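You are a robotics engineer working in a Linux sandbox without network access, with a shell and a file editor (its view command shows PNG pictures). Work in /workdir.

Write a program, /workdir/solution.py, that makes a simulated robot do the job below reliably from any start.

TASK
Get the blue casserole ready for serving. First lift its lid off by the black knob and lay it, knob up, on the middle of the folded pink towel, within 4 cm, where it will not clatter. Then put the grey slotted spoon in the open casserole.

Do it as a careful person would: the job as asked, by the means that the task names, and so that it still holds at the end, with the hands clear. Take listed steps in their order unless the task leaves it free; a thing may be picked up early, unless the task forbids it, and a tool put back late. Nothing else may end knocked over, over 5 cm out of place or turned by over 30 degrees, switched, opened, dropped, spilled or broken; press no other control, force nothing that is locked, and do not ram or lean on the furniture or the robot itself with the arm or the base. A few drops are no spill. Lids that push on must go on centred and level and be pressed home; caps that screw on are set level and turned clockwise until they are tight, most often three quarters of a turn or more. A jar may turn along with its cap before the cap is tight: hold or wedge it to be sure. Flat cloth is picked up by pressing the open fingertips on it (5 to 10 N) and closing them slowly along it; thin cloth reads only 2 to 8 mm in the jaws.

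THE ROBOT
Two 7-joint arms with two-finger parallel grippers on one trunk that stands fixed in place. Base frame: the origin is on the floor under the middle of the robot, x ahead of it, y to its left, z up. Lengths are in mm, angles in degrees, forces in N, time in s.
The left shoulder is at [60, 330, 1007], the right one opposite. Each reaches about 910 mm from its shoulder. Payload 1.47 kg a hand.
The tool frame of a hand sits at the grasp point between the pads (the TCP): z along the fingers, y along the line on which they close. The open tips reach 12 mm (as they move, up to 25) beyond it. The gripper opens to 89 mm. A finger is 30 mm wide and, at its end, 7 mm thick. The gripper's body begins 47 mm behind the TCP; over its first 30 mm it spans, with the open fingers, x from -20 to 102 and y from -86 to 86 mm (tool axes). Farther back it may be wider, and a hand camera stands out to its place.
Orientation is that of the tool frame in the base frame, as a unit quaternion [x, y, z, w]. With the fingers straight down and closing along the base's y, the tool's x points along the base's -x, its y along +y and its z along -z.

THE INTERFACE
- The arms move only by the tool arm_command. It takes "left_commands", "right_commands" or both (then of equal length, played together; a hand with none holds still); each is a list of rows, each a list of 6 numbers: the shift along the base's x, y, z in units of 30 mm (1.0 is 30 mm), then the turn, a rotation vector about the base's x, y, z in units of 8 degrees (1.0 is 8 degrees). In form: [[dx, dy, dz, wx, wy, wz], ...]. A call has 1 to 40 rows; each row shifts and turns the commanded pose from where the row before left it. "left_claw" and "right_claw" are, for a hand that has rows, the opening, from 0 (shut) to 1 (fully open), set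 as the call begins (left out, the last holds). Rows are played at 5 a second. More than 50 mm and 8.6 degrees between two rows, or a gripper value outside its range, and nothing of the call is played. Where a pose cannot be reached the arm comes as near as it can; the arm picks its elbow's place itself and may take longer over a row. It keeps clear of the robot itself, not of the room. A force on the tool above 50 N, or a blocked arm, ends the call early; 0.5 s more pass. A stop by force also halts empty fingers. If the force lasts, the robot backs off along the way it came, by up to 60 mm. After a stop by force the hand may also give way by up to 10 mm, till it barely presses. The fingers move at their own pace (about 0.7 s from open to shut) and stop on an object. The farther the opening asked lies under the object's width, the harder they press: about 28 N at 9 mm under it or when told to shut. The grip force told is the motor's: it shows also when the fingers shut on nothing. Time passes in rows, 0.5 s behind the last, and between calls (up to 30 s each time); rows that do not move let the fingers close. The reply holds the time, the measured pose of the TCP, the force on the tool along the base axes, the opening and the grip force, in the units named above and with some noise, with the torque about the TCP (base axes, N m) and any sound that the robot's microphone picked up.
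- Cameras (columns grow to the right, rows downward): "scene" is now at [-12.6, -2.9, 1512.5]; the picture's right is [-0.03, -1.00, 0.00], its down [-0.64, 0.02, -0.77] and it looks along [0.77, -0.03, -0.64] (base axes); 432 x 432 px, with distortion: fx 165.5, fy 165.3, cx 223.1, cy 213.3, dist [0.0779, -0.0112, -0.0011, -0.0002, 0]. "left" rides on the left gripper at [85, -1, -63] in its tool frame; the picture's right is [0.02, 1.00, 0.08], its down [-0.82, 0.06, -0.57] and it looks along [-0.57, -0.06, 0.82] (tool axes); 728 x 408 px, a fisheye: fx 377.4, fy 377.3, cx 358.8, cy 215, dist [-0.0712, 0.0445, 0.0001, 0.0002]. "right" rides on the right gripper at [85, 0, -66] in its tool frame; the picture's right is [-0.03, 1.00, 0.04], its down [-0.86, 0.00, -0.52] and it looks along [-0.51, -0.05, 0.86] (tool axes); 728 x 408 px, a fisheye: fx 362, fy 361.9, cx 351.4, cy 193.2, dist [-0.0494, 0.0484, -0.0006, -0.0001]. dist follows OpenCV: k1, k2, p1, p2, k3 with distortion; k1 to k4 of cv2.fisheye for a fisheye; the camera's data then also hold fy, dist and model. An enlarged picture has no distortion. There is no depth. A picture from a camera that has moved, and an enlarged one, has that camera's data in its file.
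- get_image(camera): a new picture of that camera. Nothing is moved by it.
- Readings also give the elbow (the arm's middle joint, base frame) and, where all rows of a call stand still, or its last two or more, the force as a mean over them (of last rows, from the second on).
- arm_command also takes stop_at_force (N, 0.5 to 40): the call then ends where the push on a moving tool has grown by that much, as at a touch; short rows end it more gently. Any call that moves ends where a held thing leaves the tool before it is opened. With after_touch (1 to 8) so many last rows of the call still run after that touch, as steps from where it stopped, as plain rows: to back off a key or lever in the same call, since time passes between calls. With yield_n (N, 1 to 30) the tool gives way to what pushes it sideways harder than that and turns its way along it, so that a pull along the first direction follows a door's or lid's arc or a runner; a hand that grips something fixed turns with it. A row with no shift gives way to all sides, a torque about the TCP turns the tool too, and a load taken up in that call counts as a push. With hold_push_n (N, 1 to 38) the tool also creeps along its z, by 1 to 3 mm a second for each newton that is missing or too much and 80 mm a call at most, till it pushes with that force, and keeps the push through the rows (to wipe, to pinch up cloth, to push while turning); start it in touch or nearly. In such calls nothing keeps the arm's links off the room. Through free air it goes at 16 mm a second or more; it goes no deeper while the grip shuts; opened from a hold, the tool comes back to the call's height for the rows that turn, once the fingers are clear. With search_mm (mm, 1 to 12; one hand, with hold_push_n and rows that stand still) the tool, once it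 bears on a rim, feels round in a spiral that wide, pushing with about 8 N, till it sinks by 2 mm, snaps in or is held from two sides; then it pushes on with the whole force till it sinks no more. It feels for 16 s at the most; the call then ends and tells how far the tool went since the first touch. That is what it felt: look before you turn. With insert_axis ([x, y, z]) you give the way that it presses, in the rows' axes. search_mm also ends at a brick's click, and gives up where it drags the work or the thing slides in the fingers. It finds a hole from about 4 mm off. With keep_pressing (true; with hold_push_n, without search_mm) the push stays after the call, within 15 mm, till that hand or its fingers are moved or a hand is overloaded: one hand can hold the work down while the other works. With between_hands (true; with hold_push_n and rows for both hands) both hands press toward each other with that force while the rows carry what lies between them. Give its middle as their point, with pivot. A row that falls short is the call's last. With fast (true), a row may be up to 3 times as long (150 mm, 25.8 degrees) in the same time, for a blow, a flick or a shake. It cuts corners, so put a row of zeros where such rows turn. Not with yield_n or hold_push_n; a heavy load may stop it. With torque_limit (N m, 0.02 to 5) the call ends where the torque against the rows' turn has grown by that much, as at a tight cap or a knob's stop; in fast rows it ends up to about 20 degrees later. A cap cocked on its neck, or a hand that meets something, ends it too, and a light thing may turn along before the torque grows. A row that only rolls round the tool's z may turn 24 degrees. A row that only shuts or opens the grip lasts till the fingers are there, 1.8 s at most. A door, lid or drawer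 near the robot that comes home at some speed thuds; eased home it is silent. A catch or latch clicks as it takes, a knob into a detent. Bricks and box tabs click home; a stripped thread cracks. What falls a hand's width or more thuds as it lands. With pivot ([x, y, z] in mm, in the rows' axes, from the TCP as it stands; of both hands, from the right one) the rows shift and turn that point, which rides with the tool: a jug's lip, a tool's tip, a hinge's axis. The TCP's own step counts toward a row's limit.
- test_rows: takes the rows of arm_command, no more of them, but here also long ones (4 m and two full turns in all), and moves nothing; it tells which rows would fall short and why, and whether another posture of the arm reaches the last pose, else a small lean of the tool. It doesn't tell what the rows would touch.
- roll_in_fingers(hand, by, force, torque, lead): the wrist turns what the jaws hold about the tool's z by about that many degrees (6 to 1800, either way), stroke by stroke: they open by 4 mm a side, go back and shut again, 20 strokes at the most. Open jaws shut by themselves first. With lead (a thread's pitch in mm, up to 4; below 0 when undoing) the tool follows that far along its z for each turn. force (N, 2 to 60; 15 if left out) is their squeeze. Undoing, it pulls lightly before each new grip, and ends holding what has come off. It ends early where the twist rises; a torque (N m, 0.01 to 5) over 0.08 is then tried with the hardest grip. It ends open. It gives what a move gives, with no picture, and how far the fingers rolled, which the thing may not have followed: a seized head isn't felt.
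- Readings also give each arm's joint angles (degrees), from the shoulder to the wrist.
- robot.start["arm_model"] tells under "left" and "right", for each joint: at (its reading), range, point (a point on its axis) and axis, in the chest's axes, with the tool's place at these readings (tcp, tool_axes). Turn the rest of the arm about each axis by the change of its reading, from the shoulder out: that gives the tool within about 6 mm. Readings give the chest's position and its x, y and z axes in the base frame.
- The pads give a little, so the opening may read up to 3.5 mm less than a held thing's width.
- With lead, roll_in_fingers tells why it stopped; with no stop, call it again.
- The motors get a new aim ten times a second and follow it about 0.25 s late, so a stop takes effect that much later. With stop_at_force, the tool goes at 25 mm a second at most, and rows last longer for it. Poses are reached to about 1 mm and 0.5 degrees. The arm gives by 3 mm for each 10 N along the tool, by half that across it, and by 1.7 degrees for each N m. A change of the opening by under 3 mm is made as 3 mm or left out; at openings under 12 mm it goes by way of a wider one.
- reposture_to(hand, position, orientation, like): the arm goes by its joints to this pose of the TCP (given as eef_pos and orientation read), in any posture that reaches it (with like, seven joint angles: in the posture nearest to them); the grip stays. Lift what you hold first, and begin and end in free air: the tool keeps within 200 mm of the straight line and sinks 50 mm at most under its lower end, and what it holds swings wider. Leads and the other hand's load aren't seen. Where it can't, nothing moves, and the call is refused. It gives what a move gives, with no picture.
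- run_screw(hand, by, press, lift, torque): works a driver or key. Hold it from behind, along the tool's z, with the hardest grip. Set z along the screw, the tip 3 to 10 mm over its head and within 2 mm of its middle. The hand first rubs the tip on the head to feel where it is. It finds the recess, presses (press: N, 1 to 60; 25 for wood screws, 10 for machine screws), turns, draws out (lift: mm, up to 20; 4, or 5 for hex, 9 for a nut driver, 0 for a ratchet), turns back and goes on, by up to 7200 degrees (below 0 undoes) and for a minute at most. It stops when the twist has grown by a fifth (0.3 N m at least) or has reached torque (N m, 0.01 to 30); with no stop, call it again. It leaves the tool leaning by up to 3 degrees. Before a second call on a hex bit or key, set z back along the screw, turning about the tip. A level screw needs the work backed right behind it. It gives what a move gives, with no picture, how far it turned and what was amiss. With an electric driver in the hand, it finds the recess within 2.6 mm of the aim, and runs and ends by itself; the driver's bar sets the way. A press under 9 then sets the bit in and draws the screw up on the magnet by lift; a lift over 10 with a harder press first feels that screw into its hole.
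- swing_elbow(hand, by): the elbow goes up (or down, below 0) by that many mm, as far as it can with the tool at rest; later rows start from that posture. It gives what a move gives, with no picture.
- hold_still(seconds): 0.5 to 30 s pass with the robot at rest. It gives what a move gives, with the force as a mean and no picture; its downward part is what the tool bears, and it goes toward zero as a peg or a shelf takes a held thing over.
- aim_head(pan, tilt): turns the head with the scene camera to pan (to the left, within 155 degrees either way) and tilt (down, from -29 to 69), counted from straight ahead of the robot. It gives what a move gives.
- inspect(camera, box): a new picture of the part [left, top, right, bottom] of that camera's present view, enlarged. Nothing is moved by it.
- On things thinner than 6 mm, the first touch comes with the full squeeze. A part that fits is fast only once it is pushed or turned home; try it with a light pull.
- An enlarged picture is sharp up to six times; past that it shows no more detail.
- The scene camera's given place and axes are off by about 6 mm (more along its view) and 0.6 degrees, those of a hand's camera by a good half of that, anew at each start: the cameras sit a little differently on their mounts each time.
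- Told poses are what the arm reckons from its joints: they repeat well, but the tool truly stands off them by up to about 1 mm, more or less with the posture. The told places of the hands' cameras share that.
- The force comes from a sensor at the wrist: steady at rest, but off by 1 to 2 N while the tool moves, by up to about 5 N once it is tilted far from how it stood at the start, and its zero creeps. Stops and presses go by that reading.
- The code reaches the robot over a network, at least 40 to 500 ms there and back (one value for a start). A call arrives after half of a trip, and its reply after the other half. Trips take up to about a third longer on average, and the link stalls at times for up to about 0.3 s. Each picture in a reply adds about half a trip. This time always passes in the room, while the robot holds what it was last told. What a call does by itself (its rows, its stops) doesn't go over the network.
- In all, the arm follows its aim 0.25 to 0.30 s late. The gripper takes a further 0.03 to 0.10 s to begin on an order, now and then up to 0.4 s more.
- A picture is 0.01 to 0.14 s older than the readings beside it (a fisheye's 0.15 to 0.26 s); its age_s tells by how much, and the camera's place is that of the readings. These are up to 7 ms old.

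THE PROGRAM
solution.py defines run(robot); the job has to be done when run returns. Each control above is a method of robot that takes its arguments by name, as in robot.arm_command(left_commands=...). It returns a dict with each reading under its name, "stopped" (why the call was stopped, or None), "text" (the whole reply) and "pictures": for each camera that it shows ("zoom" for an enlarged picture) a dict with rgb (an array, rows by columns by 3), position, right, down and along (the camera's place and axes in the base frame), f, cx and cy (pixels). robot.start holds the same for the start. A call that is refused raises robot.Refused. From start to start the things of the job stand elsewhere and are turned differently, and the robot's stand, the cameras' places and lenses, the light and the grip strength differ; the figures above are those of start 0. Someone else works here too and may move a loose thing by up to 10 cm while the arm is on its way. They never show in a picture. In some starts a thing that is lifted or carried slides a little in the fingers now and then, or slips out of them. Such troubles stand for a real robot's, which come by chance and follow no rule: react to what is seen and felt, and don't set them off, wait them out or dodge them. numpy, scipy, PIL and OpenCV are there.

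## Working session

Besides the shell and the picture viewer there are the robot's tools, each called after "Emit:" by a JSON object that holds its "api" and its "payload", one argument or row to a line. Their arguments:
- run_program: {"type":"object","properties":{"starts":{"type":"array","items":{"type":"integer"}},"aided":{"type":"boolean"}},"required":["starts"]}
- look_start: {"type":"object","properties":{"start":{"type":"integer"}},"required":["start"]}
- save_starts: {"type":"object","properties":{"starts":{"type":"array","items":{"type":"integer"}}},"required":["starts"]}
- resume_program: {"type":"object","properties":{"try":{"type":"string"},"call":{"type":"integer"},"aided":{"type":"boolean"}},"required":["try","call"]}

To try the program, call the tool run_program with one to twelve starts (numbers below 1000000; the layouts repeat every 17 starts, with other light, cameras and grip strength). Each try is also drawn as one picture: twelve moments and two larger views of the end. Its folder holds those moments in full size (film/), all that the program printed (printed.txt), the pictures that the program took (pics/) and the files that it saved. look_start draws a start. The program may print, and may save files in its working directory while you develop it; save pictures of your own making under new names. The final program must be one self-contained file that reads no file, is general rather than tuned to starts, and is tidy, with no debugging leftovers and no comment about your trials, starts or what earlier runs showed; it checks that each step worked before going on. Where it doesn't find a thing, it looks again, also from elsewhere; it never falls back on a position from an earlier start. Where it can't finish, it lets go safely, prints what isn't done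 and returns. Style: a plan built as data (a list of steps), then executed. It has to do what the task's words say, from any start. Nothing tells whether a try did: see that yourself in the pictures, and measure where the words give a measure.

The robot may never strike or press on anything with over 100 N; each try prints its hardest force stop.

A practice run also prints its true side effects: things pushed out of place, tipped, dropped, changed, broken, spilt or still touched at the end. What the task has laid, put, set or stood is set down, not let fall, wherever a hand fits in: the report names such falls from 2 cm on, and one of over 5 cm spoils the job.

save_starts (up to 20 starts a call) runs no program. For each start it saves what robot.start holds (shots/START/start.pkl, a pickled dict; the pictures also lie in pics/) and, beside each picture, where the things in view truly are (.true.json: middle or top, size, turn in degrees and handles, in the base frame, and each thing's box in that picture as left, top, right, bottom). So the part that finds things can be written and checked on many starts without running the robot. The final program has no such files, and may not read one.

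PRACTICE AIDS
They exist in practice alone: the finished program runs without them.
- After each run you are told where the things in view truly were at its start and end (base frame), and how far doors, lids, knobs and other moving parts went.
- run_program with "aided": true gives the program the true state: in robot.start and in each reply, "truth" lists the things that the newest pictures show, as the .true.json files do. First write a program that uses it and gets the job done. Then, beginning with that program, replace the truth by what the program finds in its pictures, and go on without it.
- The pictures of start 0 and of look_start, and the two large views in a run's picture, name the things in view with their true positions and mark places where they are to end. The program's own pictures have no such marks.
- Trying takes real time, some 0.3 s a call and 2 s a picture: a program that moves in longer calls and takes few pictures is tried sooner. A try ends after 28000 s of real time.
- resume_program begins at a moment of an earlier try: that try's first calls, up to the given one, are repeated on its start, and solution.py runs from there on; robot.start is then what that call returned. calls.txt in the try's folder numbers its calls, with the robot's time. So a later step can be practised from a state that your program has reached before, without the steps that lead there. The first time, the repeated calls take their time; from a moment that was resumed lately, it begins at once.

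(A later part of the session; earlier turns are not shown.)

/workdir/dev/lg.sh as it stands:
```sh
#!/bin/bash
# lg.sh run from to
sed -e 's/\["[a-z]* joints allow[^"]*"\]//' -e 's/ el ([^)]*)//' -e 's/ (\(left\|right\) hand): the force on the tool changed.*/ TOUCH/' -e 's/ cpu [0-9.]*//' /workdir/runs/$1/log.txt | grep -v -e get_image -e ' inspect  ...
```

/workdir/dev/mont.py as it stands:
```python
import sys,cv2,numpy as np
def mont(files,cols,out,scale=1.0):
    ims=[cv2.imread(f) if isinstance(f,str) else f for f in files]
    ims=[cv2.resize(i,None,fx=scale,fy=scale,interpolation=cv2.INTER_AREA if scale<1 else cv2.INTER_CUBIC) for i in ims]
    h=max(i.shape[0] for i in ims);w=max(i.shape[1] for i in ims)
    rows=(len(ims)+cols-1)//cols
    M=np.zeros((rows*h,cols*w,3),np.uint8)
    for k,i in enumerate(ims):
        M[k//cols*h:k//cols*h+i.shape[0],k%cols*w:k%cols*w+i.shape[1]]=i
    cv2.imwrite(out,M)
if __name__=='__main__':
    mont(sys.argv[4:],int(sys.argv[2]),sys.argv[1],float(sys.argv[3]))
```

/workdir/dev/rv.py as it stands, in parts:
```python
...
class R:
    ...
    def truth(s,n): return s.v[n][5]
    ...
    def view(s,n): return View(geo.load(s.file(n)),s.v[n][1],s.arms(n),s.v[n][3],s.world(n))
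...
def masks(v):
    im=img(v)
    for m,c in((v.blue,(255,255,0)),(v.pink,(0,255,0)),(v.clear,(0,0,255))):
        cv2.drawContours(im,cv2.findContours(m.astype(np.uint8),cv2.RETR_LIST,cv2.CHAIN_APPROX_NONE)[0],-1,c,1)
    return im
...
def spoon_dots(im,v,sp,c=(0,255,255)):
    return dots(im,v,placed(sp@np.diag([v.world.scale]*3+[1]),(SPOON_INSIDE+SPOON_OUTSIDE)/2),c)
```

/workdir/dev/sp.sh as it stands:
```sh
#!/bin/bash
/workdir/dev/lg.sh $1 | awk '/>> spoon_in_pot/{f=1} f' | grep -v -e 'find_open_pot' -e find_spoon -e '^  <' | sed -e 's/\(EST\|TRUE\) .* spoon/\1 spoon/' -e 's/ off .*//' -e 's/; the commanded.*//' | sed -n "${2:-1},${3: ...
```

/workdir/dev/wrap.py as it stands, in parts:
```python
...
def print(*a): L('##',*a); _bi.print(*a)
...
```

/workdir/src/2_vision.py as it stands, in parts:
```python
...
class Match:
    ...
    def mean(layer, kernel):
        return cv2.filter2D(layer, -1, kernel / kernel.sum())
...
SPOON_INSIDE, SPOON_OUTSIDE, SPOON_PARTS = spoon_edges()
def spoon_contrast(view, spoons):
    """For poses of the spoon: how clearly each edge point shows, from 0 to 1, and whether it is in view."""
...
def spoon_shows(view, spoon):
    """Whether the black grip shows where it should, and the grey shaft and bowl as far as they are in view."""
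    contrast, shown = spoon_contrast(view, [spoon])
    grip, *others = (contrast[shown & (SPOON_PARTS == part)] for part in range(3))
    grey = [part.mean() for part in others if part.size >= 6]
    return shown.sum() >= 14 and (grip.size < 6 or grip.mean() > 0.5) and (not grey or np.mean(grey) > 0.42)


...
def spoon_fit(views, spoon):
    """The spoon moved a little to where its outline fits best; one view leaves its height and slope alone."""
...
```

```bash
cd /workdir && dev/sp.sh 015_start172 1 40; echo; dev/sp.sh 015_start174 | cut -c1-200 | head -210
```

```text
>> spoon_in_pot
      . best_spoon spoon (693.2,273.8,869.2) (171.5,0.0,0.0) score 0.68
    56 t94.8 r n7  (598.1,-285.3,1170.4) q (15,-12,-9,109,-3,50,2) F (0.6,0.6,0.4) T (-0.12,0.07,-0.06) w 88.9  
    57 t97.3 l n9  (574.4,248.1,1170.7) q (7,-15,3,113,-3,50,6) F (0.1,0.2,0.1) T (-0.02,0.02,0.01) w 88.9  
    59 t99.7 l n7  (580.9,329.4,1169.4) q (5,-15,-5,112,2,50,-6) F (0.0,-0.2,0.0) T (0.03,0.00,0.04) w 88.9  
      . best_spoon spoon (696.6,270.7,860.4) (171.8,2.2,-0.0) score 0.78
      EST spoon (697,271,869) (172,0,0)
>> choose_hold
      . plan_carry carry left cost 6 room 24 hold (84,0,21) (-22,-0) rest False end (892,-20,993) yaw 140 
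>> reach_for_spoon
    62 t104.1 l n11  (614.2,282.3,1042.7) q (7,-1,-2,114,2,45,-5) F (0.1,0.0,0.2) T (0.01,0.03,0.01) w 28.9  
    63 t109.2 l n22 6 (614.1,282.6,934.9) q (7,5,-2,125,3,28,-6) F (0.2,0.0,0.3) T (0.01,0.04,0.02) w 28.9  
## Setback while trying to put the spoon in the casserole: the spoon isn't under the hand
>> let_go
    65 t112.6 l n12  (613.5,282.3,1090.6) q (6,-2,-2,107,2,53,-4) F (0.3,0.0,0.2) T (0.00,0.05,0.01) w 28.9  
>> spoon_in_pot
    66 t114.7 l n7  (577.8,245.8,1170.0) q (8,-14,2,112,-3,50,6) F (0.4,0.2,0.0) T (-0.01,0.05,0.00) w 88.5  
    68 t117.1 l n7  (584.1,324.9,1170.9) q (6,-15,-5,112,2,49,-6) F (0.3,0.0,0.2) T (0.01,0.06,0.02) w 88.5  
      . best_spoon spoon (696.0,270.4,869.8) (171.9,2.6,0.0) score 0.77
      EST spoon (696,270,869) (172,0,0)
>> choose_hold
      . plan_carry carry left cost 9 room 23 hold (47,0,20) (-45,0) rest False end (892,-20,993) yaw 140 
>> reach_for_spoon
    71 t121.8 l n12  (650.0,276.9,1041.7) q (10,-2,-4,128,9,10,-11) F (0.2,0.2,0.3) T (0.00,0.05,0.01) w 41.0  
    72 t127.0 l n22 6 (650.2,277.2,934.4) q (-10,11,23,131,42,-9,-42) F (0.1,0.1,0.3) T (0.01,0.04,0.02) w 41.0  
## Setback while trying to put the spoon in the casserole: the spoon isn't under the hand
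>> let_go
    74 t130.4 l n12  (649.9,277.2,1089.9) q (7,-5,-2,123,7,17,-9) F (0.4,0.3,0.2) T (-0.01,0.06,0.00) w 41.0  
>> spoon_in_pot
    75 t132.7 l n8  (577.0,244.4,1170.0) q (12,-15,-2,112,-5,50,8) F (0.3,0.1,0.5) T (0.00,0.08,0.02) w 88.9  
    77 t135.0 l n7  (583.7,324.8,1170.3) q (10,-15,-9,112,0,50,-5) F (0.5,-0.2,0.3) T (0.03,0.08,0.03) w 88.9  
      . best_spoon spoon (696.4,270.4,865.7) (171.8,1.9,0.0) score 0.78
      EST spoon (696,270,869) (172,0,0)
>> choose_hold
      . plan_carry carry left cost 9 room 24 hold (114,0,20) (-15,-0) rest False end (892,-20,993) yaw 140 
>> reach_for_spoon
    80 t139.5 l n11  (584.0,286.3,1042.2) q (12,-2,-8,112,1,56,-4) F (0.3,0.0,0.2) T (0.01,0.05,0.02) w 29.6  
    81 t144.6 l n22 6 (583.9,286.3,933.8) q (12,3,-7,124,2,38,-5) F (0.4,0.1,0.2) T (0.00,0.06,0.01) w 29.6  
## Setback while trying to put the spoon in the casserole: the spoon isn't under the hand
>> let_go

>> spoon_in_pot
      . best_spoon None 
      . best_spoon None 
      . best_spoon spoon (504.8,218.7,875.3) (2.0,0.0,0.0) score 0.72
    45 t67.4 r n7  (598.5,-292.7,1176.3) q (22,-12,-16,108,-5,50,3) F (-0.1,1.4,0.7) T (-0.21,0.08,-0.13) w 88.8  
    46 t70.0 l n10  (541.5,189.3,1175.9) q (4,-19,11,115,2,51,3) F (0.4,0.0,-0.2) T (-0.01,0.03,-0.01) w 88.8  
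    48 t72.2 l n7  (557.0,269.1,1176.3) q (3,-19,2,115,5,51,-8) F (0.3,-0.2,-0.6) T (0.02,-0.01,0.01) w 88.8  
      . best_spoon spoon (506.0,209.9,869.3) (1.6,-0.7,0.0) score 0.84
      EST spoon (506,210,875) (2,0,0)
>> choose_hold
      . plan_carry carry left cost 2 room 27 hold (39,0,21) (30,0) rest False end (576,72,999) yaw -20 
>> reach_for_spoon
    51 t76.4 l n11  (544.6,210.5,1048.5) q (-1,-16,16,131,-7,36,22) F (0.5,0.0,-0.5) T (0.00,0.02,0.01) w 41.3  
    52 t81.4 l n22 6 (544.7,210.8,940.4) q (-6,-8,20,141,-18,18,33) F (0.4,0.1,-0.4) T (0.00,0.03,0.00) w 41.3  
## Setback while trying to put the spoon in the casserole: the spoon isn't under the hand
>> let_go
    54 t84.5 l n12  (544.7,210.3,1096.5) q (-0,-18,15,125,-5,44,20) F (0.4,0.0,-1.0) T (0.00,-0.04,0.01) w 41.3  
>> spoon_in_pot
    55 t86.5 l n7  (541.3,180.9,1176.1) q (5,-19,11,114,2,52,3) F (0.2,0.2,-0.1) T (-0.04,0.01,-0.02) w 88.8  
    57 t88.7 l n7  (559.9,260.0,1175.6) q (4,-18,3,114,5,51,-8) F (0.5,0.0,-0.4) T (-0.01,0.03,-0.02) w 88.8  
      . best_spoon spoon (506.4,210.2,876.4) (1.5,-0.4,0.0) score 0.85
      EST spoon (506,210,875) (2,0,0)
>> choose_hold
      . plan_carry carry left cost 6 room 36 hold (14,0,21) (30,0) rest False end (570,48,999) yaw -10 
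>> reach_for_spoon
    60 t93.0 l n11  (519.3,209.7,1048.5) q (-1,-22,17,135,-4,36,20) F (0.6,-0.1,-0.5) T (0.01,0.04,0.01) w 43.7  
    61 t98.0 l n22 6 (519.3,209.6,940.7) q (-6,-13,22,146,-14,18,30) F (0.5,0.0,-0.3) T (-0.01,0.04,-0.01) w 43.7  
## Setback while trying to put the spoon in the casserole: the spoon isn't under the hand
>> let_go
    63 t101.2 l n12  (519.3,210.3,1097.1) q (-0,-23,16,128,-4,45,19) F (0.5,0.1,-0.7) T (-0.01,0.01,-0.01) w 43.7  
>> spoon_in_pot
    64 t103.2 l n7  (542.6,180.5,1175.9) q (5,-19,11,114,2,51,3) F (0.2,0.3,-0.6) T (-0.04,-0.02,-0.01) w 88.8  
    66 t105.4 l n7  (559.7,259.6,1176.6) q (3,-18,3,114,5,51,-8) F (0.5,-0.1,-0.5) T (0.00,0.02,0.00) w 88.8  
      . best_spoon spoon (505.9,210.1,874.7) (1.5,-0.8,0.0) score 0.85
      EST spoon (506,210,875) (1,0,0)
>> choose_hold
      . plan_carry carry left cost 7 room 23 hold (39,0,21) (30,-0) rest False end (570,48,999) yaw -10 
>> reach_for_spoon
    69 t113.6 l n30  (542.6,210.8,1046.4) q (26,-16,-9,131,-19,38,-149) F (0.7,-0.2,-0.6) T (0.02,0.05,0.02) w 40.8  
    70 t118.6 l n22 6 (545.6,211.2,940.8) q (23,-7,-9,140,-27,19,-141) F (0.7,-0.1,-0.6) T (0.03,0.04,0.02) w 40.8  
## Setback while trying to put the spoon in the casserole: the spoon isn't under the hand
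>> let_go
    72 t121.8 l n12  (544.8,210.8,1097.0) q (27,-17,-9,124,-17,46,-152) F (0.8,-0.3,-0.4) T (0.03,0.07,0.02) w 40.8  
>> spoon_in_pot
    73 t127.6 l n26  (543.0,180.8,1174.7) q (6,-19,10,115,2,50,3) F (0.5,-0.1,-0.4) T (-0.01,0.03,0.01) w 88.8  
    75 t129.8 l n7  (559.1,260.0,1176.3) q (5,-18,2,114,5,52,-8) F (0.7,-0.6,-0.1) T (0.08,0.08,0.05) w 88.8  
      . best_spoon spoon (506.0,209.6,873.1) (1.6,-1.1,0.0) score 0.85
      EST spoon (506,210,875) (2,0,0)
>> choose_hold
      . plan_carry carry left cost 8 room 38 hold (81,0,21) (38,0) rest False end (576,72,999) yaw -20 
>> reach_for_spoon
    78 t134.2 l n11  (586.6,211.3,1048.0) q (-3,-11,17,130,-16,25,29) F (0.6,0.0,-0.6) T (0.01,0.02,0.01) w 28.8  
    79 t139.2 l n22 6 (586.4,211.1,941.2) q (-10,-0,21,136,-45,11,54) F (1.3,-0.2,-0.1) T (0.03,0.13,0.03) w 28.8  
## Setback while trying to put the spoon in the casserole: the spoon isn't under the hand
>> let_go
    81 t142.4 l n12  (586.9,211.0,1095.7) q (-2,-13,16,124,-12,33,25) F (0.9,0.1,-0.5) T (-0.01,0.06,0.00) w 28.8  
>> spoon_in_pot
    82 t144.4 l n7  (541.3,181.2,1175.9) q (6,-19,10,115,2,51,3) F (0.4,0.0,-0.2) T (0.00,0.04,-0.01) w 88.3  
    84 t146.5 l n7  (560.0,259.3,1176.8) q (4,-18,2,114,5,52,-8) F (0.3,-0.1,-0.3) T (0.01,0.01,0.02) w 88.3  
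      . best_spoon spoon (505.9,209.9,884.3) (1.6,0.8,-0.0) score 0.85
      EST spoon (506,210,875) (2,0,0)
>> choose_hold
      . plan_carry carry left cost 27 room 35 hold (39,0,20) (-15,0) rest True end (537,337,875) yaw 0 
>> reach_for_spoon
    87 t156.4 l n11  (544.7,210.7,1047.7) q (6,18,7,80,2,97,15) F (0.1,0.2,0.6) T (-0.01,0.00,0.01) w 40.3  
    88 t161.4 l n22 6 (544.4,211.0,940.2) q (6,19,7,96,2,80,14) F (0.1,-0.1,0.6) T (0.01,-0.01,0.00) w 40.3  
      EST spoon (507,210,875) (1,0,0)
>> grip_spoon
    90 t162.5 l n2  (546.7,210.5,932.8) q (7,20,7,95,1,80,14) F (0.0,0.3,0.5) T (-0.03,-0.01,0.01) w 40.3  
    91 t164.7 l n8 6 (546.0,210.8,902.8) q (6,21,7,99,2,75,14) F (0.0,0.3,0.6) T (-0.06,-0.02,0.02) w 40.3  
    92 t167.1 l n14 4 (546.5,210.4,894.7) q (6,21,7,100,1,74,14) F (-0.1,0.2,1.1) T (0.00,-0.01,0.02) w 40.3 stopped in row 9 TOUCH
    93 t168.1 l n2  (546.8,210.6,897.1) q (6,21,7,99,2,74,14) F (-0.3,0.0,0.4) T (0.00,-0.06,0.01) w 40.3  
    94 t170.1 l n5  (546.7,210.6,897.0) q (6,21,7,99,2,74,14) F (-0.1,0.3,0.3) T (-0.04,-0.02,0.03) w 21.6  
      TRUE spoon (505,209,876) 2.0 2 [867.0, 892.0]
>> carry_spoon
      . plan_route carry left cost 0 room 35 hold (39,0,20) (-15,0) rest True end (537,337,875) yaw 0 
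    95 t171.4 l n19  (546.8,210.7,946.0) q (6,19,7,95,2,81,14) F (-0.2,0.0,0.4) T (0.01,-0.03,0.01) w 0.0 stopped in row 4 (left hand): the held thing left the tool
      EST spoon (508,210,926) (1,-0,-0)
      TRUE spoon (504,201,876) 5.0 16 [859.0, 899.0]
## Setback while trying to put the spoon in the casserole: the spoon has slipped out of the fingers
>> let_go
    96 t173.2 l n5  (546.9,210.6,946.3) q (6,19,7,94,2,81,14) F (-0.1,-0.4,0.5) T (0.05,-0.03,-0.01) w 19.9  
    97 t176.3 l n12  (546.8,210.8,1096.2) q (7,20,7,68,2,106,15) F (-0.2,-0.3,0.1) T (0.05,-0.03,0.00) w 19.9  
      TRUE spoon (504,200,876) 5.0 16 [858.0, 900.0]
>> spoon_in_pot
    98 t178.9 l n10  (542.7,180.7,1176.6) q (9,-18,8,114,0,51,4) F (0.2,-0.2,-0.4) T (0.01,-0.01,0.03) w 88.8  
    100 t181.0 l n7  (561.6,258.4,1175.4) q (7,-18,-0,114,4,51,-7) F (0.6,-0.4,-0.2) T (0.05,0.07,0.03) w 88.8  
      . best_spoon spoon (505.6,199.0,870.5) (4.4,0.0,0.0) score 0.86
      EST spoon (506,199,875) (4,0,0)
>> choose_hold
      . plan_carry carry left cost 9 room 48 hold (-9,0,21) (22,0) rest False end (576,72,999) yaw -20 
>> reach_for_spoon
    103 t185.8 l n12  (496.7,198.5,1048.9) q (4,-21,14,131,-5,48,25) F (0.4,-0.1,-0.4) T (0.03,0.05,0.02) w 44.4  
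    104 t190.8 l n22 6 (497.1,198.3,941.0) q (2,-14,17,143,-10,30,32) F (0.7,-0.2,-0.3) T (0.03,0.07,0.02) w 44.4  
## Setback while trying to put the spoon in the casserole: the spoon isn't under the hand
>> let_go
    106 t194.0 l n12  (496.5,198.2,1096.7) q (4,-21,14,124,-4,56,25) F (0.3,0.1,-0.5) T (-0.02,0.02,-0.01) w 44.4  
>> spoon_in_pot
    107 t196.0 l n7  (541.2,174.6,1176.4) q (8,-18,9,114,0,51,4) F (0.4,-0.1,-0.5) T (-0.01,0.00,0.01) w 88.8  
    109 t198.2 l n7  (558.8,252.4,1176.5) q (7,-18,1,114,4,51,-8) F (0.5,-0.5,-0.5) T (0.05,0.02,0.04) w 88.8  
      . best_spoon spoon (505.0,199.0,873.5) (4.4,-0.8,-0.0) score 0.86
      EST spoon (505,199,875) (4,0,0)
>> choose_hold
      . plan_carry carry left cost 27 room 42 hold (39,0,20) (-15,0) rest True end (535,330,875) yaw 0 
>> reach_for_spoon
    112 t208.5 l n12  (543.6,201.4,1047.8) q (8,18,5,80,3,97,18) F (-0.1,0.1,0.5) T (-0.02,-0.04,0.02) w 40.8  
    113 t213.5 l n22 6 (543.6,202.0,939.3) q (8,19,5,96,3,80,17) F (-0.2,-0.4,0.6) T (0.06,-0.04,-0.01) w 40.8  
      EST spoon (501,199,875) (4,0,0)
>> grip_spoon
    115 t214.7 l n2  (538.9,202.1,933.7) q (8,18,5,98,3,79,17) F (-0.2,-0.1,0.2) T (0.01,-0.04,0.00) w 40.8  
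    116 t216.9 l n8 6 (540.0,202.1,903.2) q (8,20,5,100,3,74,17) F (-0.3,-0.1,0.6) T (0.02,-0.05,0.01) w 40.8  
    117 t219.4 l n14 4 (540.3,201.9,894.6) q (8,20,5,101,3,73,17) F (-0.4,-0.2,0.6) T (0.07,-0.02,0.01) w 40.8 stopped in row 10 TOUCH
    118 t220.4 l n2  (540.4,202.0,896.6) q (8,20,5,101,3,73,17) F (-0.2,0.0,0.0) T (-0.01,-0.01,0.01) w 40.8  
    119 t222.2 l n5  (540.4,202.0,896.4) q (8,20,5,101,3,73,17) F (0.1,0.2,0.0) T (-0.03,0.03,0.01) w 22.1  
      TRUE spoon (504,199,876) 5.0 16 [859.0, 900.0]
>> carry_spoon
      . plan_route carry left cost 0 room 42 hold (39,0,20) (-15,0) rest True end (535,330,875) yaw 0 
    120 t226.8 l n20  (574.1,330.5,1053.6) q (-1,22,1,72,-0,101,0) F (-0.5,-0.4,-0.5) T (0.07,-0.02,-0.01) w 21.6  
      EST spoon (535,330,1034) (0,0,0)
      TRUE spoon (537,331,1034) 1.0 17 [991.0, 1063.0]
>> set_spoon_down
    123 t230.8 l n15  (574.1,330.1,915.5) q (-1,23,1,94,-0,78,0) F (-0.3,-0.1,-0.3) T (0.02,-0.04,0.01) w 21.6  
    124 t232.2 l n23 3 (574.6,330.0,912.6) q (-1,23,1,94,-0,78,0) F (-0.3,0.2,0.2) T (-0.04,-0.04,0.03) w 0.0 stopped in row 4 (left hand): the force on the tool passed its limit at 50 N (the readings
      EST spoon (536,330,893) (-0,-0,0)
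      TRUE spoon (537,320,876) 7.0 2 [867.0, 892.0]
## Setback while trying to put the spoon in the casserole: the spoon has slipped out of the fingers
>> let_go
    125 t234.0 l n5  (574.4,330.0,912.3) q (-1,23,1,94,-0,78,0) F (-0.5,0.3,0.2) T (-0.03,-0.07,0.02) w 19.9  
    126 t237.4 l n14  (574.5,330.2,1096.0) q (-1,24,1,62,-0,109,0) F (-0.2,0.1,-0.2) T (-0.02,-0.02,0.00) w 19.9  
      TRUE spoon (537,320,876) 7.0 0 [867.0, 891.0]
>> spoon_in_pot
    127 t240.0 l n10  (579.5,289.6,1176.7) q (2,-15,3,112,-2,50,6) F (0.3,-0.1,-1.0) T (0.02,-0.05,0.02) w 88.8  
    129 t242.3 l n7  (579.5,370.4,1175.9) q (-0,-15,-4,112,2,50,-6) F (0.3,-0.2,-0.7) T (0.03,-0.02,0.02) w 88.8  
      . best_spoon spoon (538.9,318.8,882.3) (6.8,0.7,-0.0) score 0.86
      EST spoon (539,319,875) (7,0,0)
>> choose_hold
      . plan_carry carry left cost 2 room 27 hold (39,0,21) (30,0) rest False end (576,72,999) yaw -20 
>> reach_for_spoon
    132 t246.6 l n11  (576.7,322.4,1047.9) q (-2,-13,4,129,-7,34,14) F (0.4,0.1,-0.7) T (-0.01,0.01,0.01) w 40.8  
    133 t251.6 l n22 6 (576.9,322.7,942.6) q (-4,-4,5,138,-13,17,20) F (0.2,-0.1,-0.4) T (0.01,-0.01,0.01) w 40.8  
      TRUE spoon (561,370,876) 6.0 0 [867.0, 891.0]
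## Setback while trying to put the spoon in the casserole: the spoon isn't under the hand
>> let_go
    135 t254.8 l n12  (576.7,322.5,1096.6) q (-1,-14,4,122,-6,43,12) F (0.3,0.0,-1.1) T (0.00,-0.05,0.01) w 40.8  
>> spoon_in_pot
    136 t256.8 l n7  (581.7,288.6,1176.5) q (2,-14,3,111,-2,51,5) F (0.5,-0.2,-0.7) T (0.02,-0.01,0.01) w 88.8  
    138 t258.9 l n7  (582.2,368.7,1175.9) q (-1,-15,-4,111,2,50,-6) F (0.5,0.1,-0.4) T (-0.02,0.03,-0.01) w 88.8  
      . best_spoon spoon (562.9,367.8,875.8) (5.5,1.1,-0.0) score 0.87
      EST spoon (563,368,875) (5,0,0)
>> choose_hold
      . plan_carry carry left cost 13 room 20 hold (84,-5,23) (30,-12) rest False end (637,144,999) yaw -60 
>> reach_for_spoon
    141 t263.1 l n11  (646.6,370.9,1047.6) q (-2,1,2,114,-21,37,15) F (0.5,0.0,-0.8) T (0.03,0.01,0.02) w 28.8  
    142 t267.9 l n21 6 (647.0,370.9,942.6) q (-2,9,-1,122,-31,23,26) F (0.8,0.2,-0.6) T (0.01,0.07,0.03) w 28.8  
      EST spoon (565,370,875) (5,0,0)
>> grip_spoon
    144 t269.1 l n2  (648.3,371.9,936.1) q (-2,9,-1,122,-32,21,25) F (0.8,0.3,-1.0) T (-0.01,0.03,0.00) w 28.8  
    145 t271.2 l n8 6 (648.2,372.0,905.7) q (-1,12,-3,123,-37,17,31) F (1.0,-0.2,-0.9) T (0.06,0.07,0.05) w 28.8  
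    146 t273.5 l n14 4 (648.4,371.7,900.1) q (-1,13,-3,123,-38,16,32) F (0.4,0.1,0.1) T (0.04,0.05,0.04) w 28.8 stopped in row 8 TOUCH
    147 t274.5 l n2  (648.5,371.5,902.1) q (-1,13,-3,123,-38,16,32) F (0.7,-0.1,-0.3) T (0.03,0.05,0.04) w 28.8  
    148 t276.5 l n5  (648.6,371.6,902.2) q (-0,13,-4,123,-39,17,32) F (0.5,-0.2,-0.7) T (0.03,0.01,0.04) w 9.1  
      TRUE spoon (561,369,876) 6.0 1 [867.0, 891.0]
>> carry_spoon
      . plan_route carry left cost 2 room 19 hold (84,-5,23) (30,-12) rest False end (637,144,999) yaw -60 
    149 t278.6 l n27  (648.2,371.8,1011.6) q (-2,3,1,117,-24,32,17) F (0.6,0.2,-1.0) T (0.00,0.02,0.01) w 0.0 stopped in row 8 (left hand): the held thing left the tool
      EST spoon (564,369,989) (5,0,0)
      TRUE spoon (566,344,876) 16.0 0 [867.0, 891.0]
## Setback while trying to put the spoon in the casserole: the spoon has slipped out of the fingers
>> let_go
    150 t280.4 l n5  (648.3,371.9,1011.5) q (-2,3,1,117,-24,32,17) F (0.5,0.2,-0.6) T (-0.01,0.04,0.02) w 19.9  
    151 t282.6 l n8  (648.3,371.9,1096.7) q (-2,0,1,107,-18,44,11) F (0.5,-0.1,-0.7) T (0.04,0.00,0.03) w 19.9  
>> spoon_in_pot
    152 t284.8 l n7  (610.8,333.4,1176.4) q (-0,-9,1,106,-4,51,7) F (0.5,0.1,-0.5) T (-0.01,0.02,0.00) w 88.8  
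    154 t287.0 l n7  (604.3,413.3,1176.0) q (-3,-10,-6,106,2,50,-6) F (0.7,-0.2,-0.8) T (0.02,0.02,0.03) w 88.8  
      . best_spoon spoon (568.0,342.6,873.6) (15.7,0.7,-0.0) score 0.87
      EST spoon (568,343,875) (16,0,0)
>> choose_hold
      . plan_carry carry left cost 4 room 23 hold (39,0,21) (30,0) rest False end (576,72,999) yaw -20 
>> reach_for_spoon
    157 t291.1 l n11  (605.4,353.1,1048.6) q (-3,-7,3,122,-12,36,23) F (0.5,0.0,-0.3) T (0.00,0.05,0.02) w 41.3  
    158 t296.1 l n22 6 (605.2,352.9,940.1) q (-4,1,2,132,-21,19,32) F (0.6,-0.1,-0.3) T (0.02,0.06,0.03) w 41.3  
      EST spoon (567,344,875) (15,0,0)
>> grip_spoon
    160 t297.3 l n2  (604.2,354.5,934.2) q (-5,2,2,133,-21,17,31) F (0.6,-0.2,-0.6) T (0.05,0.04,0.04) w 41.3  
    161 t299.5 l n8 6 (604.2,354.5,905.3) q (-4,5,1,134,-27,13,36) F (0.7,-0.2,-0.4) T (0.03,0.05,0.04) w 41.3  
    162 t301.8 l n14 4 (603.8,354.8,896.1) q (-4,6,0,134,-29,12,38) F (0.3,-0.2,-0.1) T (0.04,0.03,0.03) w 41.3 stopped in row 8 TOUCH
    163 t302.7 l n2  (603.9,355.0,897.8) q (-4,6,0,134,-28,12,38) F (0.5,0.0,-0.5) T (0.01,0.03,0.03) w 41.3  
    164 t304.7 l n5  (604.0,355.0,897.8) q (-4,6,0,134,-28,12,38) F (0.3,0.0,-0.5) T (0.00,-0.02,0.00) w 20.4  
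>> carry_spoon
      . plan_route carry left cost 1 room 21 hold (39,0,21) (30,0) rest False end (576,72,999) yaw -20 
    165 t310.9 l n28  (571.0,72.8,1053.4) q (12,-2,16,117,-6,36,12) F (0.1,-0.4,-0.6) T (0.07,0.08,0.03) w 20.4  
      EST spoon (535,86,1032) (-20,0,0)
      TRUE spoon (534,86,1032) -19.0 3 [1018.0, 1049.0]
>> set_spoon_down
    168 t314.2 l n11  (615.8,57.8,1018.3) q (16,32,15,66,-8,84,10) F (-0.1,-0.3,-0.3) T (0.07,0.02,0.01) w 20.4  
    169 t317.8 l n24 3 (617.9,57.0,1001.6) q (16,32,15,69,-8,81,10) F (0.7,-0.2,0.8) T (0.00,0.05,0.02) w 19.9 stopped in row 15 TOUCH
    170 t319.8 l n5  (618.3,56.9,1001.7) q (16,31,15,69,-8,80,10) F (4.5,-1.8,0.1) T (-0.02,-0.09,0.01) w 43.7  
    171 t322.1 l n8  (616.9,57.4,1081.0) q (19,36,14,48,-8,97,10) F (0.0,0.1,0.3) T (-0.02,0.00,0.00) w 43.9  
      EST spoon (577,72,1003) (-20,30,-0)
      TRUE spoon (586,67,995) -19.0 29 [859.0, 1037.0]
>> spoon_in_pot
    172 t324.2 l n8  (591.2,28.8,1176.9) q (14,2,17,93,-5,52,7) F (-0.2,-0.1,0.0) T (0.03,-0.02,0.03) w 88.8  
    174 t326.4 l n7  (626.4,99.7,1176.6) q (9,2,13,93,2,52,-6) F (0.0,0.0,0.3) T (0.02,0.02,0.00) w 88.8  
      . best_spoon spoon (586.0,65.2,991.2) (-19.2,28.1,0.4) score 0.80
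      EST spoon (586,65,991) (-19,28,0)
>> lid_on_towel
    176 t330.8 l n15  (529.2,362.8,1176.2) q (-4,-25,-0,120,0,52,0) F (0.1,-0.4,-0.3) T (0.05,-0.01,0.04) w 88.8  
    177 t332.2 r n4  (600.7,-279.4,1176.9) q (23,-12,-17,108,-2,50,-3) F (-0.5,0.5,0.8) T (-0.09,0.03,-0.07) w 88.8  
    179 t334.3 r n7  (588.5,-200.3,1175.9) q (25,-11,-9,107,-6,51,8) F (-0.4,0.7,0.7) T (-0.12,0.02,-0.10) w 88.8  
      . knob_fit (630.9,-234.2,970.6) 
```

```bash
cd /workdir && grep -n '50 N' runs/015_start174/log.txt | cut -c1-600; cat > dev/t13.py <<'EOF'
from rv import *
# close views of the spoon
import re
ims=[]
for a in sys.argv[1:]:
    run,*ks=a.split(':'); r=R(run)
    log=open(r.dir+'/log.txt').read()
    allk=[int(m) for m in re.findall(r'>> reach_for_spoon\n.*\n.*\n +(\d+) get_image',log)]
    for k in (map(int,ks) if ks else allk):
        v=r.view(k); w=v.world; sp=spoon_fit([v],w.spoon)
        c,sh=spoon_contrast(v,[sp]); parts=[c[sh&(SPOON_PARTS==p)] for p in range(3)]
        t=r.truth(k).get('slotted spoon'); h=np.ravel(t['handles']) if t else np.zeros(3)
        print(run,k,spoon_shows(v,sp),' '.join('%d:%.2f'%(p.size,p.mean() if p.size else 0) for p in parts),'fit',(np.linalg.inv(w.spoon)@sp)[:2,3],'true',(np.linalg.inv(w.spoon)@np.append(h,1))[:2])
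        if ks: ims.append(spoon_dots(spoon_dots(masks(v),v,w.spoon,(0,0,255)),v,sp))
if ims: cv2.imwrite('/workdir/m1.png',np.vstack([np.hstack(ims[i:i+2]) for i in range(0,len(ims)-1,2)]))
EOF
cd dev; python t13.py $(cd ../runs; ls -d 015_* 012_*) ; python t13.py 015_start172:64:73 015_start174:53:80
```

```text
339:    124 t232.2 l n23 3 (574.6,330.0,912.6) q (-1,23,1,94,-0,78,0) el (224,331,1256) F (-0.3,0.2,0.2) T (-0.04,-0.04,0.03) w 0.0 stopped in row 4 (left hand): the force on the tool passed its limit at 50 N (the readings are from after the stop); the commanded pose is now the measured one ["left joints allow a turn about the tool's z of: [180.0, -180.0]"]
012_start12 55 True 28:0.56 10:0.89 0:0.00 fit [ 0.5 -1. ] true [0.3 2.9]
012_start12 71 True 28:0.63 10:0.90 0:0.00 fit [ 1.  -0.3] true [-0.7  3.3]
012_start14 54 False 28:0.01 10:0.37 0:0.00 fit [ 6.  -2.7] true [-36.2 -67. ]
012_start14 63 True 28:0.58 12:0.97 0:0.00 fit [-5.5  0.7] true [-6.5  1.3]
012_start5 53 True 28:0.59 6:0.94 0:0.00 fit [-3.5  2. ] true [-3.   2.7]
012_start5 74 True 27:0.64 18:0.96 0:0.00 fit [ 1.  -2.6] true [0.  0.6]
012_start5 90 True 25:0.58 18:0.97 0:0.00 fit [6. 1.] true [1.1 2.4]
012_start7 51 True 27:0.51 18:0.92 2:0.99 fit [-0.5  3.6] true [3.4 3. ]
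012_start8 53 True 15:0.67 13:0.86 8:0.82 fit [-1.   1.5] true [ 0.4 -0.4]
015_start170 53 True 28:0.63 18:0.96 0:0.00 fit [-3.5  1. ] true [-3.3 -4.1]
015_start171 53 True 27:0.67 18:0.90 0:0.00 fit [-0.5 -0. ] true [-0.1 -0.2]
015_start172 64 False 25:0.39 18:0.88 0:0.00 fit [5.5 1.8] true [6.  4.6]
015_start172 73 False 28:0.40 6:0.88 0:0.00 fit [-2.5  1.2] true [5.4 4.2]
015_start172 82 False 17:0.34 18:0.85 2:0.45 fit [6. 2.] true [5.8 4.2]
015_start172 91 False 28:0.42 6:0.96 0:0.00 fit [-0.5  1. ] true [5.4 4.4]
015_start172 100 False 25:0.39 18:0.85 0:0.00 fit [3.5 0.5] true [5.7 4.2]
015_start172 109 False 7:0.44 18:0.85 8:0.86 fit [6.  3.2] true [6.1 4.8]
015_start172 118 False 28:0.42 6:0.82 0:0.00 fit [-2.   1.5] true [5.  4.2]
015_start172 127 False 25:0.38 18:0.86 0:0.00 fit [ 6.1 -1.2] true [5.7 4.3]
015_start172 136 False 17:0.39 18:0.86 2:0.87 fit [ 5.  -2.3] true [5.6 4.6]
015_start172 145 False 7:0.45 18:0.86 5:0.99 fit [6.  4.8] true [5.7 4.4]
015_start172 154 False 25:0.37 18:0.88 0:0.00 fit [ 4.5 -3. ] true [5.9 4.4]
015_start172 163 False 27:0.41 18:0.96 0:0.00 fit [0.  3.5] true [5.8 4.4]
015_start173 53 True 28:0.84 18:0.90 0:0.00 fit [ 1.  -0.5] true [-0.4 -1.1]
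015_start174 53 False 27:0.44 18:0.96 5:0.92 fit [-2.  2.] true [-2.   1.2]
015_start174 62 False 28:0.39 18:0.97 0:0.00 fit [-1.9  3.3] true [-2.4  0.9]
015_start174 71 False 23:0.41 18:0.92 22:0.43 fit [8.  2.2] true [-1.9  1. ]
015_start174 80 False 15:0.41 18:0.98 17:0.95 fit [0.5 2.9] true [-1.9  1.4]
015_start174 89 True 28:0.66 10:0.94 0:0.00 fit [ 1.5 -0.3] true [-1.9  1.1]
015_start174 105 False 28:0.44 10:0.97 0:0.00 fit [1. 2.] true [-1.5  1.2]
015_start174 114 True 28:0.65 10:0.96 0:0.00 fit [-4.5  0.5] true [-1.  1.]
015_start174 134 False 27:0.02 18:0.15 0:0.00 fit [4.1 4. ] true [28.1 48.2]
015_start174 143 True 10:0.90 14:0.93 13:0.93 fit [2.  1.7] true [-1.6  2.4]
015_start174 159 True 26:0.52 18:0.96 3:0.93 fit [-1.  2.] true [-1.6  1.9]
015_start176 53 True 19:0.61 18:0.92 11:0.92 fit [-1.5  3.2] true [-1.4  4.2]
015_start179 53 True 20:0.81 18:0.88 2:0.38 fit [-5.5 -6.7] true [-4.5 -4.1]
015_start180 53 False 28:0.03 12:0.09 0:0.00 fit [-0.   1.5] true [ 52.1 -80.7]
015_start180 62 True 28:0.71 16:0.93 0:0.00 fit [-2.   0.7] true [-0.3 -1.7]
015_start181 51 True 28:0.65 18:0.96 0:0.00 fit [ 0.  -1.5] true [-5.8 -5.3]
015_start183 51 True 22:0.69 18:0.91 0:0.00 fit [ 10.6 -19.4] true [ 46.7 -39.9]
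015_start183 66 True 25:0.68 18:0.87 8:0.89 fit [-1.5 -1.8] true [-3.6  2.5]
015_start185 53 False 25:0.03 18:0.13 1:0.01 fit [ 4.  -3.5] true [-43.8 -84.5]
015_start185 62 True 27:0.53 18:0.94 3:0.89 fit [-0.  -2.8] true [-0.8  5.2]
015_start186 54 True 27:0.75 18:0.89 27:0.60 fit [10. -1.] true [-2.4 -1.8]
015_start172 64 False 25:0.39 18:0.88 0:0.00 fit [5.5 1.8] true [6.  4.6]
015_start172 73 False 28:0.40 6:0.88 0:0.00 fit [-2.5  1.2] true [5.4 4.2]
015_start174 53 False 27:0.44 18:0.96 5:0.92 fit [-2.  2.] true [-2.   1.2]
015_start174 80 False 15:0.41 18:0.98 17:0.95 fit [0.5 2.9] true [-1.9  1.4]
```

View /workdir/m1.png

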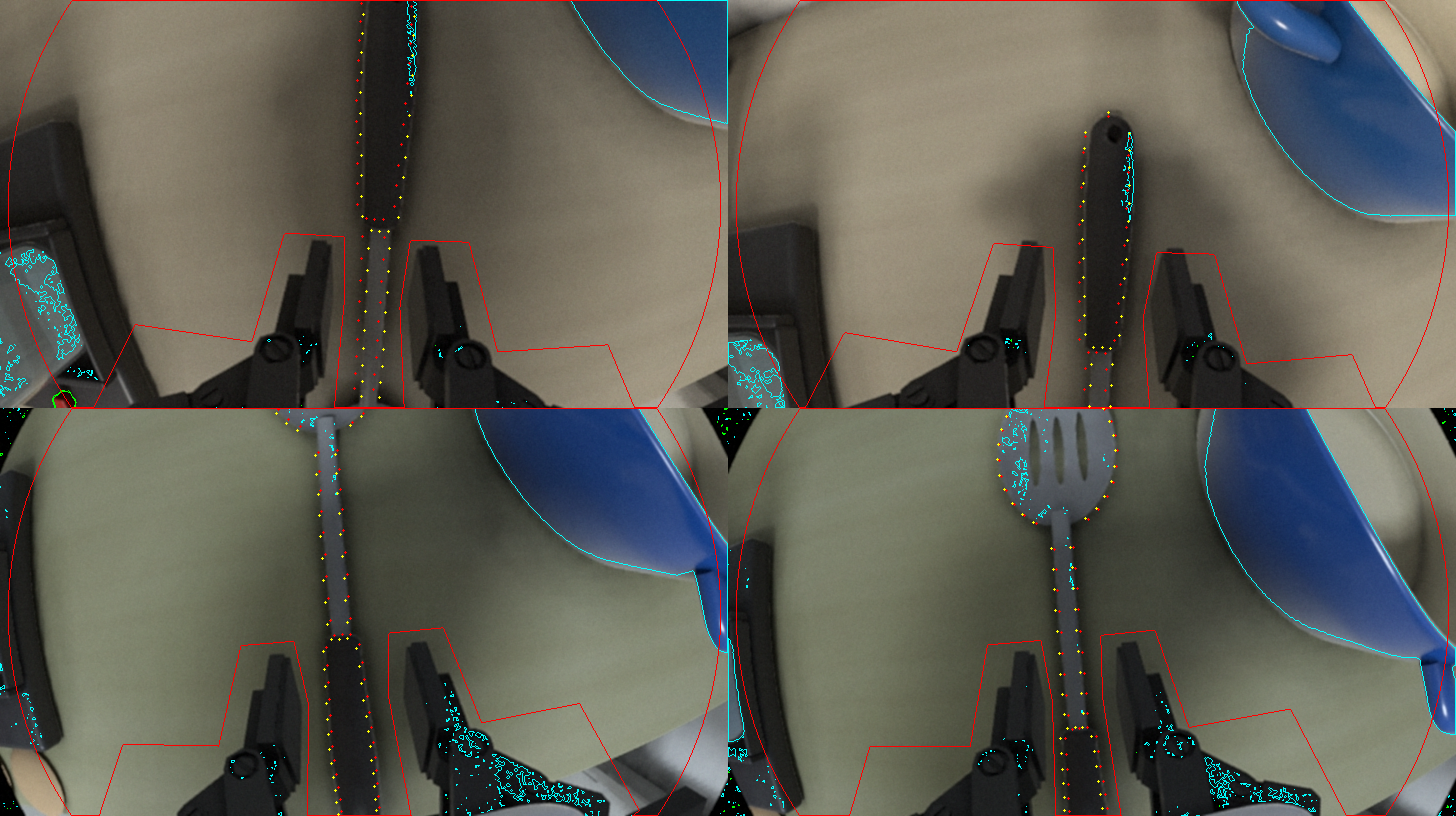

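```bash
cd /workdir && dev/lg.sh 015_start172 1 45 | cut -c1-230; dev/sp.sh 015_start183 1 36 | cut -c1-180; cd dev; python t13.py 015_start183:51:66 015_start186:54 015_start179:53
```

```text
>> things_sighted
      . find_towel towel (659,-241,906) y90 (226,162) 
  < things_sighted True
      EST  pot (782,65,850) R113.7 y0 knob (782,65,997) sl0 towel (659,-241,906) y90 (226,162) off (0,0,0) (0,0,0) (0,0,0)
      TRUE pot (784,65) 863.0 R 120.0 y 92.0 knob (784,65,1018) sl 0 towel (659,-240,889) y 90.0 spoon (690,267,871) 172.0 0 [863.0, 885.0]
>> arms_deployed
  < arms_deployed False
>> deploy_arms
    4 t4.8 l n0  (528.5,368.7,1160.4) q (-4,-25,-1,123,-0,49,0) F (0.0,0.0,0.3) T (0.00,0.01,0.02) w 88.9  
    5 t8.3 r n0  (577.9,-46.9,1160.2) q (24,-2,5,101,1,48,-1) F (0.3,0.1,0.6) T (-0.09,0.02,0.01) w 88.9  
  < deploy_arms 
>> arms_deployed
  < arms_deployed True
>> lid_on_towel
    6 t11.2 r n11  (747.4,-0.2,1155.9) q (26,31,-1,62,4,45,-5) F (0.5,0.2,0.5) T (-0.11,0.03,0.00) w 88.9  
    8 t13.7 r n7  (708.8,70.7,1155.8) q (34,30,-2,64,-2,44,5) F (0.6,-0.2,0.4) T (-0.08,0.04,0.04) w 88.9  
      . knob_fit (785.9,68.7,1020.9) 
    10 t18.1 r n17  (623.7,-246.1,1174.2) q (21,-6,-12,103,-2,50,1) F (0.5,0.6,0.5) T (-0.12,0.07,-0.05) w 88.9  
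      . find_towel towel (659,-234,920) y90 (224,164) 
  < lid_on_towel False
      EST  pot (786,69,864) R121.6 y92 knob (786,69,1021) sl0 towel (659,-234,920) y90 (224,164) off (12,-10,0) (0,0,0) (0,0,0)
>> reach_for_knob
    14 t21.0 r n5  (598.2,-285.7,1173.8) q (19,-12,-12,109,-4,50,4) F (0.5,0.0,0.5) T (-0.03,0.06,0.00) w 88.9  
    15 t25.5 l n19  (778.5,70.9,1076.8) q (11,28,11,83,-12,22,8) F (0.1,0.2,0.5) T (0.01,0.06,0.01) w 64.0  
      . knob_fit None 
## Setback while trying to lay the lid on the middle of the towel: the knob isn't under the hand
>> let_go
    17 t27.3 l n4  (778.3,71.5,1094.1) q (10,28,12,81,-12,25,8) F (0.0,0.1,0.0) T (0.00,0.02,0.02) w 64.0  
  < let_go 
>> lid_on_towel
    18 t29.4 l n7  (730.2,46.0,1172.2) q (15,28,13,61,-10,56,8) F (0.0,0.1,0.3) T (0.01,0.04,0.02) w 88.9  
    20 t31.8 l n7  (757.6,121.3,1172.6) q (8,28,13,61,-6,56,-0) F (0.1,0.0,0.4) T (0.02,0.04,0.02) w 88.9  
      . knob_fit (789.9,65.6,999.6) 
    22 t36.2 l n17  (615.8,-192.4,1146.0) q (31,34,20,60,-14,49,6) F (1.1,1.9,0.0) T (-0.02,0.03,0.01) w 88.9  
      . find_towel towel (664,-240,896) y90 (230,166) 
  < lid_on_towel False
      EST  pot (790,66,840) R123.8 y92 knob (790,66,1000) sl0 towel (664,-240,896) y90 (230,166) off (-6,-12,0) (0,0,0) (0,0,0)
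>> reach_for_knob
    26 t43.2 l n26  (527.7,369.0,1150.5) q (1,-26,-5,125,-4,48,3) F (0.1,0.0,0.2) T (0.00,0.01,0.02) w 88.9  
    27 t47.9 r n20  (783.7,61.2,1057.1) q (28,44,1,61,-1,28,0) F (0.9,0.4,0.8) T (-0.12,0.09,0.00) w 64.0  
      . knob_fit (785.5,69.1,999.6) 
  < reach_for_knob 
      EST  pot (786,69,840) R123.8 y92 knob (786,69,1000) sl0 towel (664,-240,896) y90 (230,166) off (-6,-12,0) (0,0,0) (0,0,0)
>> grip_knob
    29 t49.7 r n4  (778.2,65.7,1048.1) q (28,43,1,64,-0,26,0) F (0.7,0.0,0.7) T (-0.10,0.05,0.03) w 64.0  
>> spoon_in_pot
      . best_spoon spoon (558.2,355.6,877.1) (-20.7,0.0,0.0) score 0.87
    43 t65.3 r n5  (598.0,-292.2,1178.0) q (22,-12,-16,108,-5,51,4) F (0.6,0.2,-0.1) T (0.01,0.07,0.01) w 88.8  
    44 t67.5 l n8  (596.5,287.3,1178.0) q (1,-12,4,108,-2,51,6) F (1.1,-1.1,0.2) T (0.13,0.15,0.09) w 88.8  
    46 t69.6 l n7  (596.7,368.2,1178.2) q (-2,-12,-3,108,3,50,-6) F (1.2,-1.0,0.0) T (0.12,0.14,0.09) w 88.8  
      . best_spoon spoon (560.4,354.8,868.5) (-20.7,-1.5,-0.0) score 0.89
      EST spoon (560,355,877) (-21,0,0)
>> choose_hold
      . plan_carry carry left cost 13 room 14 hold (-14,0,21) (38,0) rest False end (628,45,996) yaw -20 
>> reach_for_spoon
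    49 t73.6 l n11  (546.5,359.2,1045.1) q (8,-20,-15,137,23,30,-45) F (1.5,-1.7,0.5) T (0.21,0.22,0.10) w 44.8  
    50 t78.4 l n21 6 (546.9,358.8,942.0) q (20,-11,-24,144,45,16,-66) F (1.5,-1.9,0.5) T (0.23,0.23,0.12) w 44.8  
      EST spoon (564,333,877) (-20,0,0)
      TRUE spoon (590,301,874) -19.0 1 [865.0, 889.0]
>> grip_spoon
    52 t79.9 l n4  (550.5,338.3,936.6) q (21,-9,-21,145,47,12,-64) F (1.2,-1.6,0.4) T (0.20,0.19,0.10) w 44.8  
    53 t82.1 l n8 6 (550.3,337.8,906.2) q (26,-4,-24,144,64,10,-79) F (1.6,-1.8,0.5) T (0.23,0.24,0.12) w 44.8  
    54 t83.8 l n14 4 (550.8,337.4,903.3) q (27,-4,-25,143,66,10,-81) F (1.6,-1.7,2.1) T (0.20,0.20,0.13) w 44.8 stopped in row 6 TOUCH
    55 t84.8 l n2  (549.8,337.4,905.2) q (26,-4,-24,144,64,10,-79) F (1.4,-1.6,0.4) T (0.21,0.20,0.09) w 44.8  
    56 t86.8 l n5  (550.0,337.4,905.4) q (26,-4,-24,144,64,10,-80) F (1.4,-1.5,0.6) T (0.21,0.22,0.08) w 0.0  
      TRUE spoon (590,301,874) -20.0 16 [857.0, 897.0]
## Setback while trying to put the spoon in the casserole: the fingers stand 0 mm apart instead of 25
>> let_go
    57 t88.8 l n5  (550.0,337.4,905.4) q (26,-4,-24,144,64,10,-80) F (1.4,-1.5,0.6) T (0.21,0.21,0.09) w 20.0  
    58 t92.2 l n14  (550.1,337.2,1098.6) q (7,-22,-11,131,18,37,-36) F (1.4,-1.7,0.5) T (0.22,0.22,0.10) w 20.0  
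      TRUE spoon (589,298,874) -19.0 16 [857.0, 897.0]
>> spoon_in_pot
    59 t94.3 l n8  (601.1,267.2,1177.5) q (-0,-11,7,107,-1,50,6) F (1.3,-1.1,0.3) T (0.14,0.17,0.08) w 88.3  
    61 t96.5 l n7  (603.4,347.0,1178.0) q (-3,-11,-0,107,3,51,-6) F (1.3,-1.1,0.1) T (0.15,0.17,0.09) w 88.3  
      . best_spoon spoon (591.6,294.4,879.1) (-19.2,-0.7,-0.0) score 0.87
      EST spoon (592,294,877) (-19,0,0)
>> choose_hold
      . plan_carry carry left cost 5 room 37 hold (11,0,21) (38,0) rest False end (628,45,996) yaw -20 
>> reach_for_spoon
    64 t100.8 l n12  (601.8,291.1,1044.7) q (6,-10,-3,129,22,26,-34) F (1.3,-1.6,0.3) T (0.20,0.18,0.11) w 42.8  
    65 t105.8 l n21 6 (601.7,290.5,944.0) q (11,-0,-5,135,45,11,-55) F (1.3,-1.8,0.4) T (0.22,0.19,0.12) w 42.8  
015_start183 51 True 22:0.69 18:0.91 0:0.00 fit [ 10.6 -19.4] true [ 46.7 -39.9]
015_start183 66 True 25:0.68 18:0.87 8:0.89 fit [-1.5 -1.8] true [-3.6  2.5]
015_start186 54 True 27:0.75 18:0.89 27:0.60 fit [10. -1.] true [-2.4 -1.8]
015_start179 53 True 20:0.81 18:0.88 2:0.38 fit [-5.5 -6.7] true [-4.5 -4.1]
```

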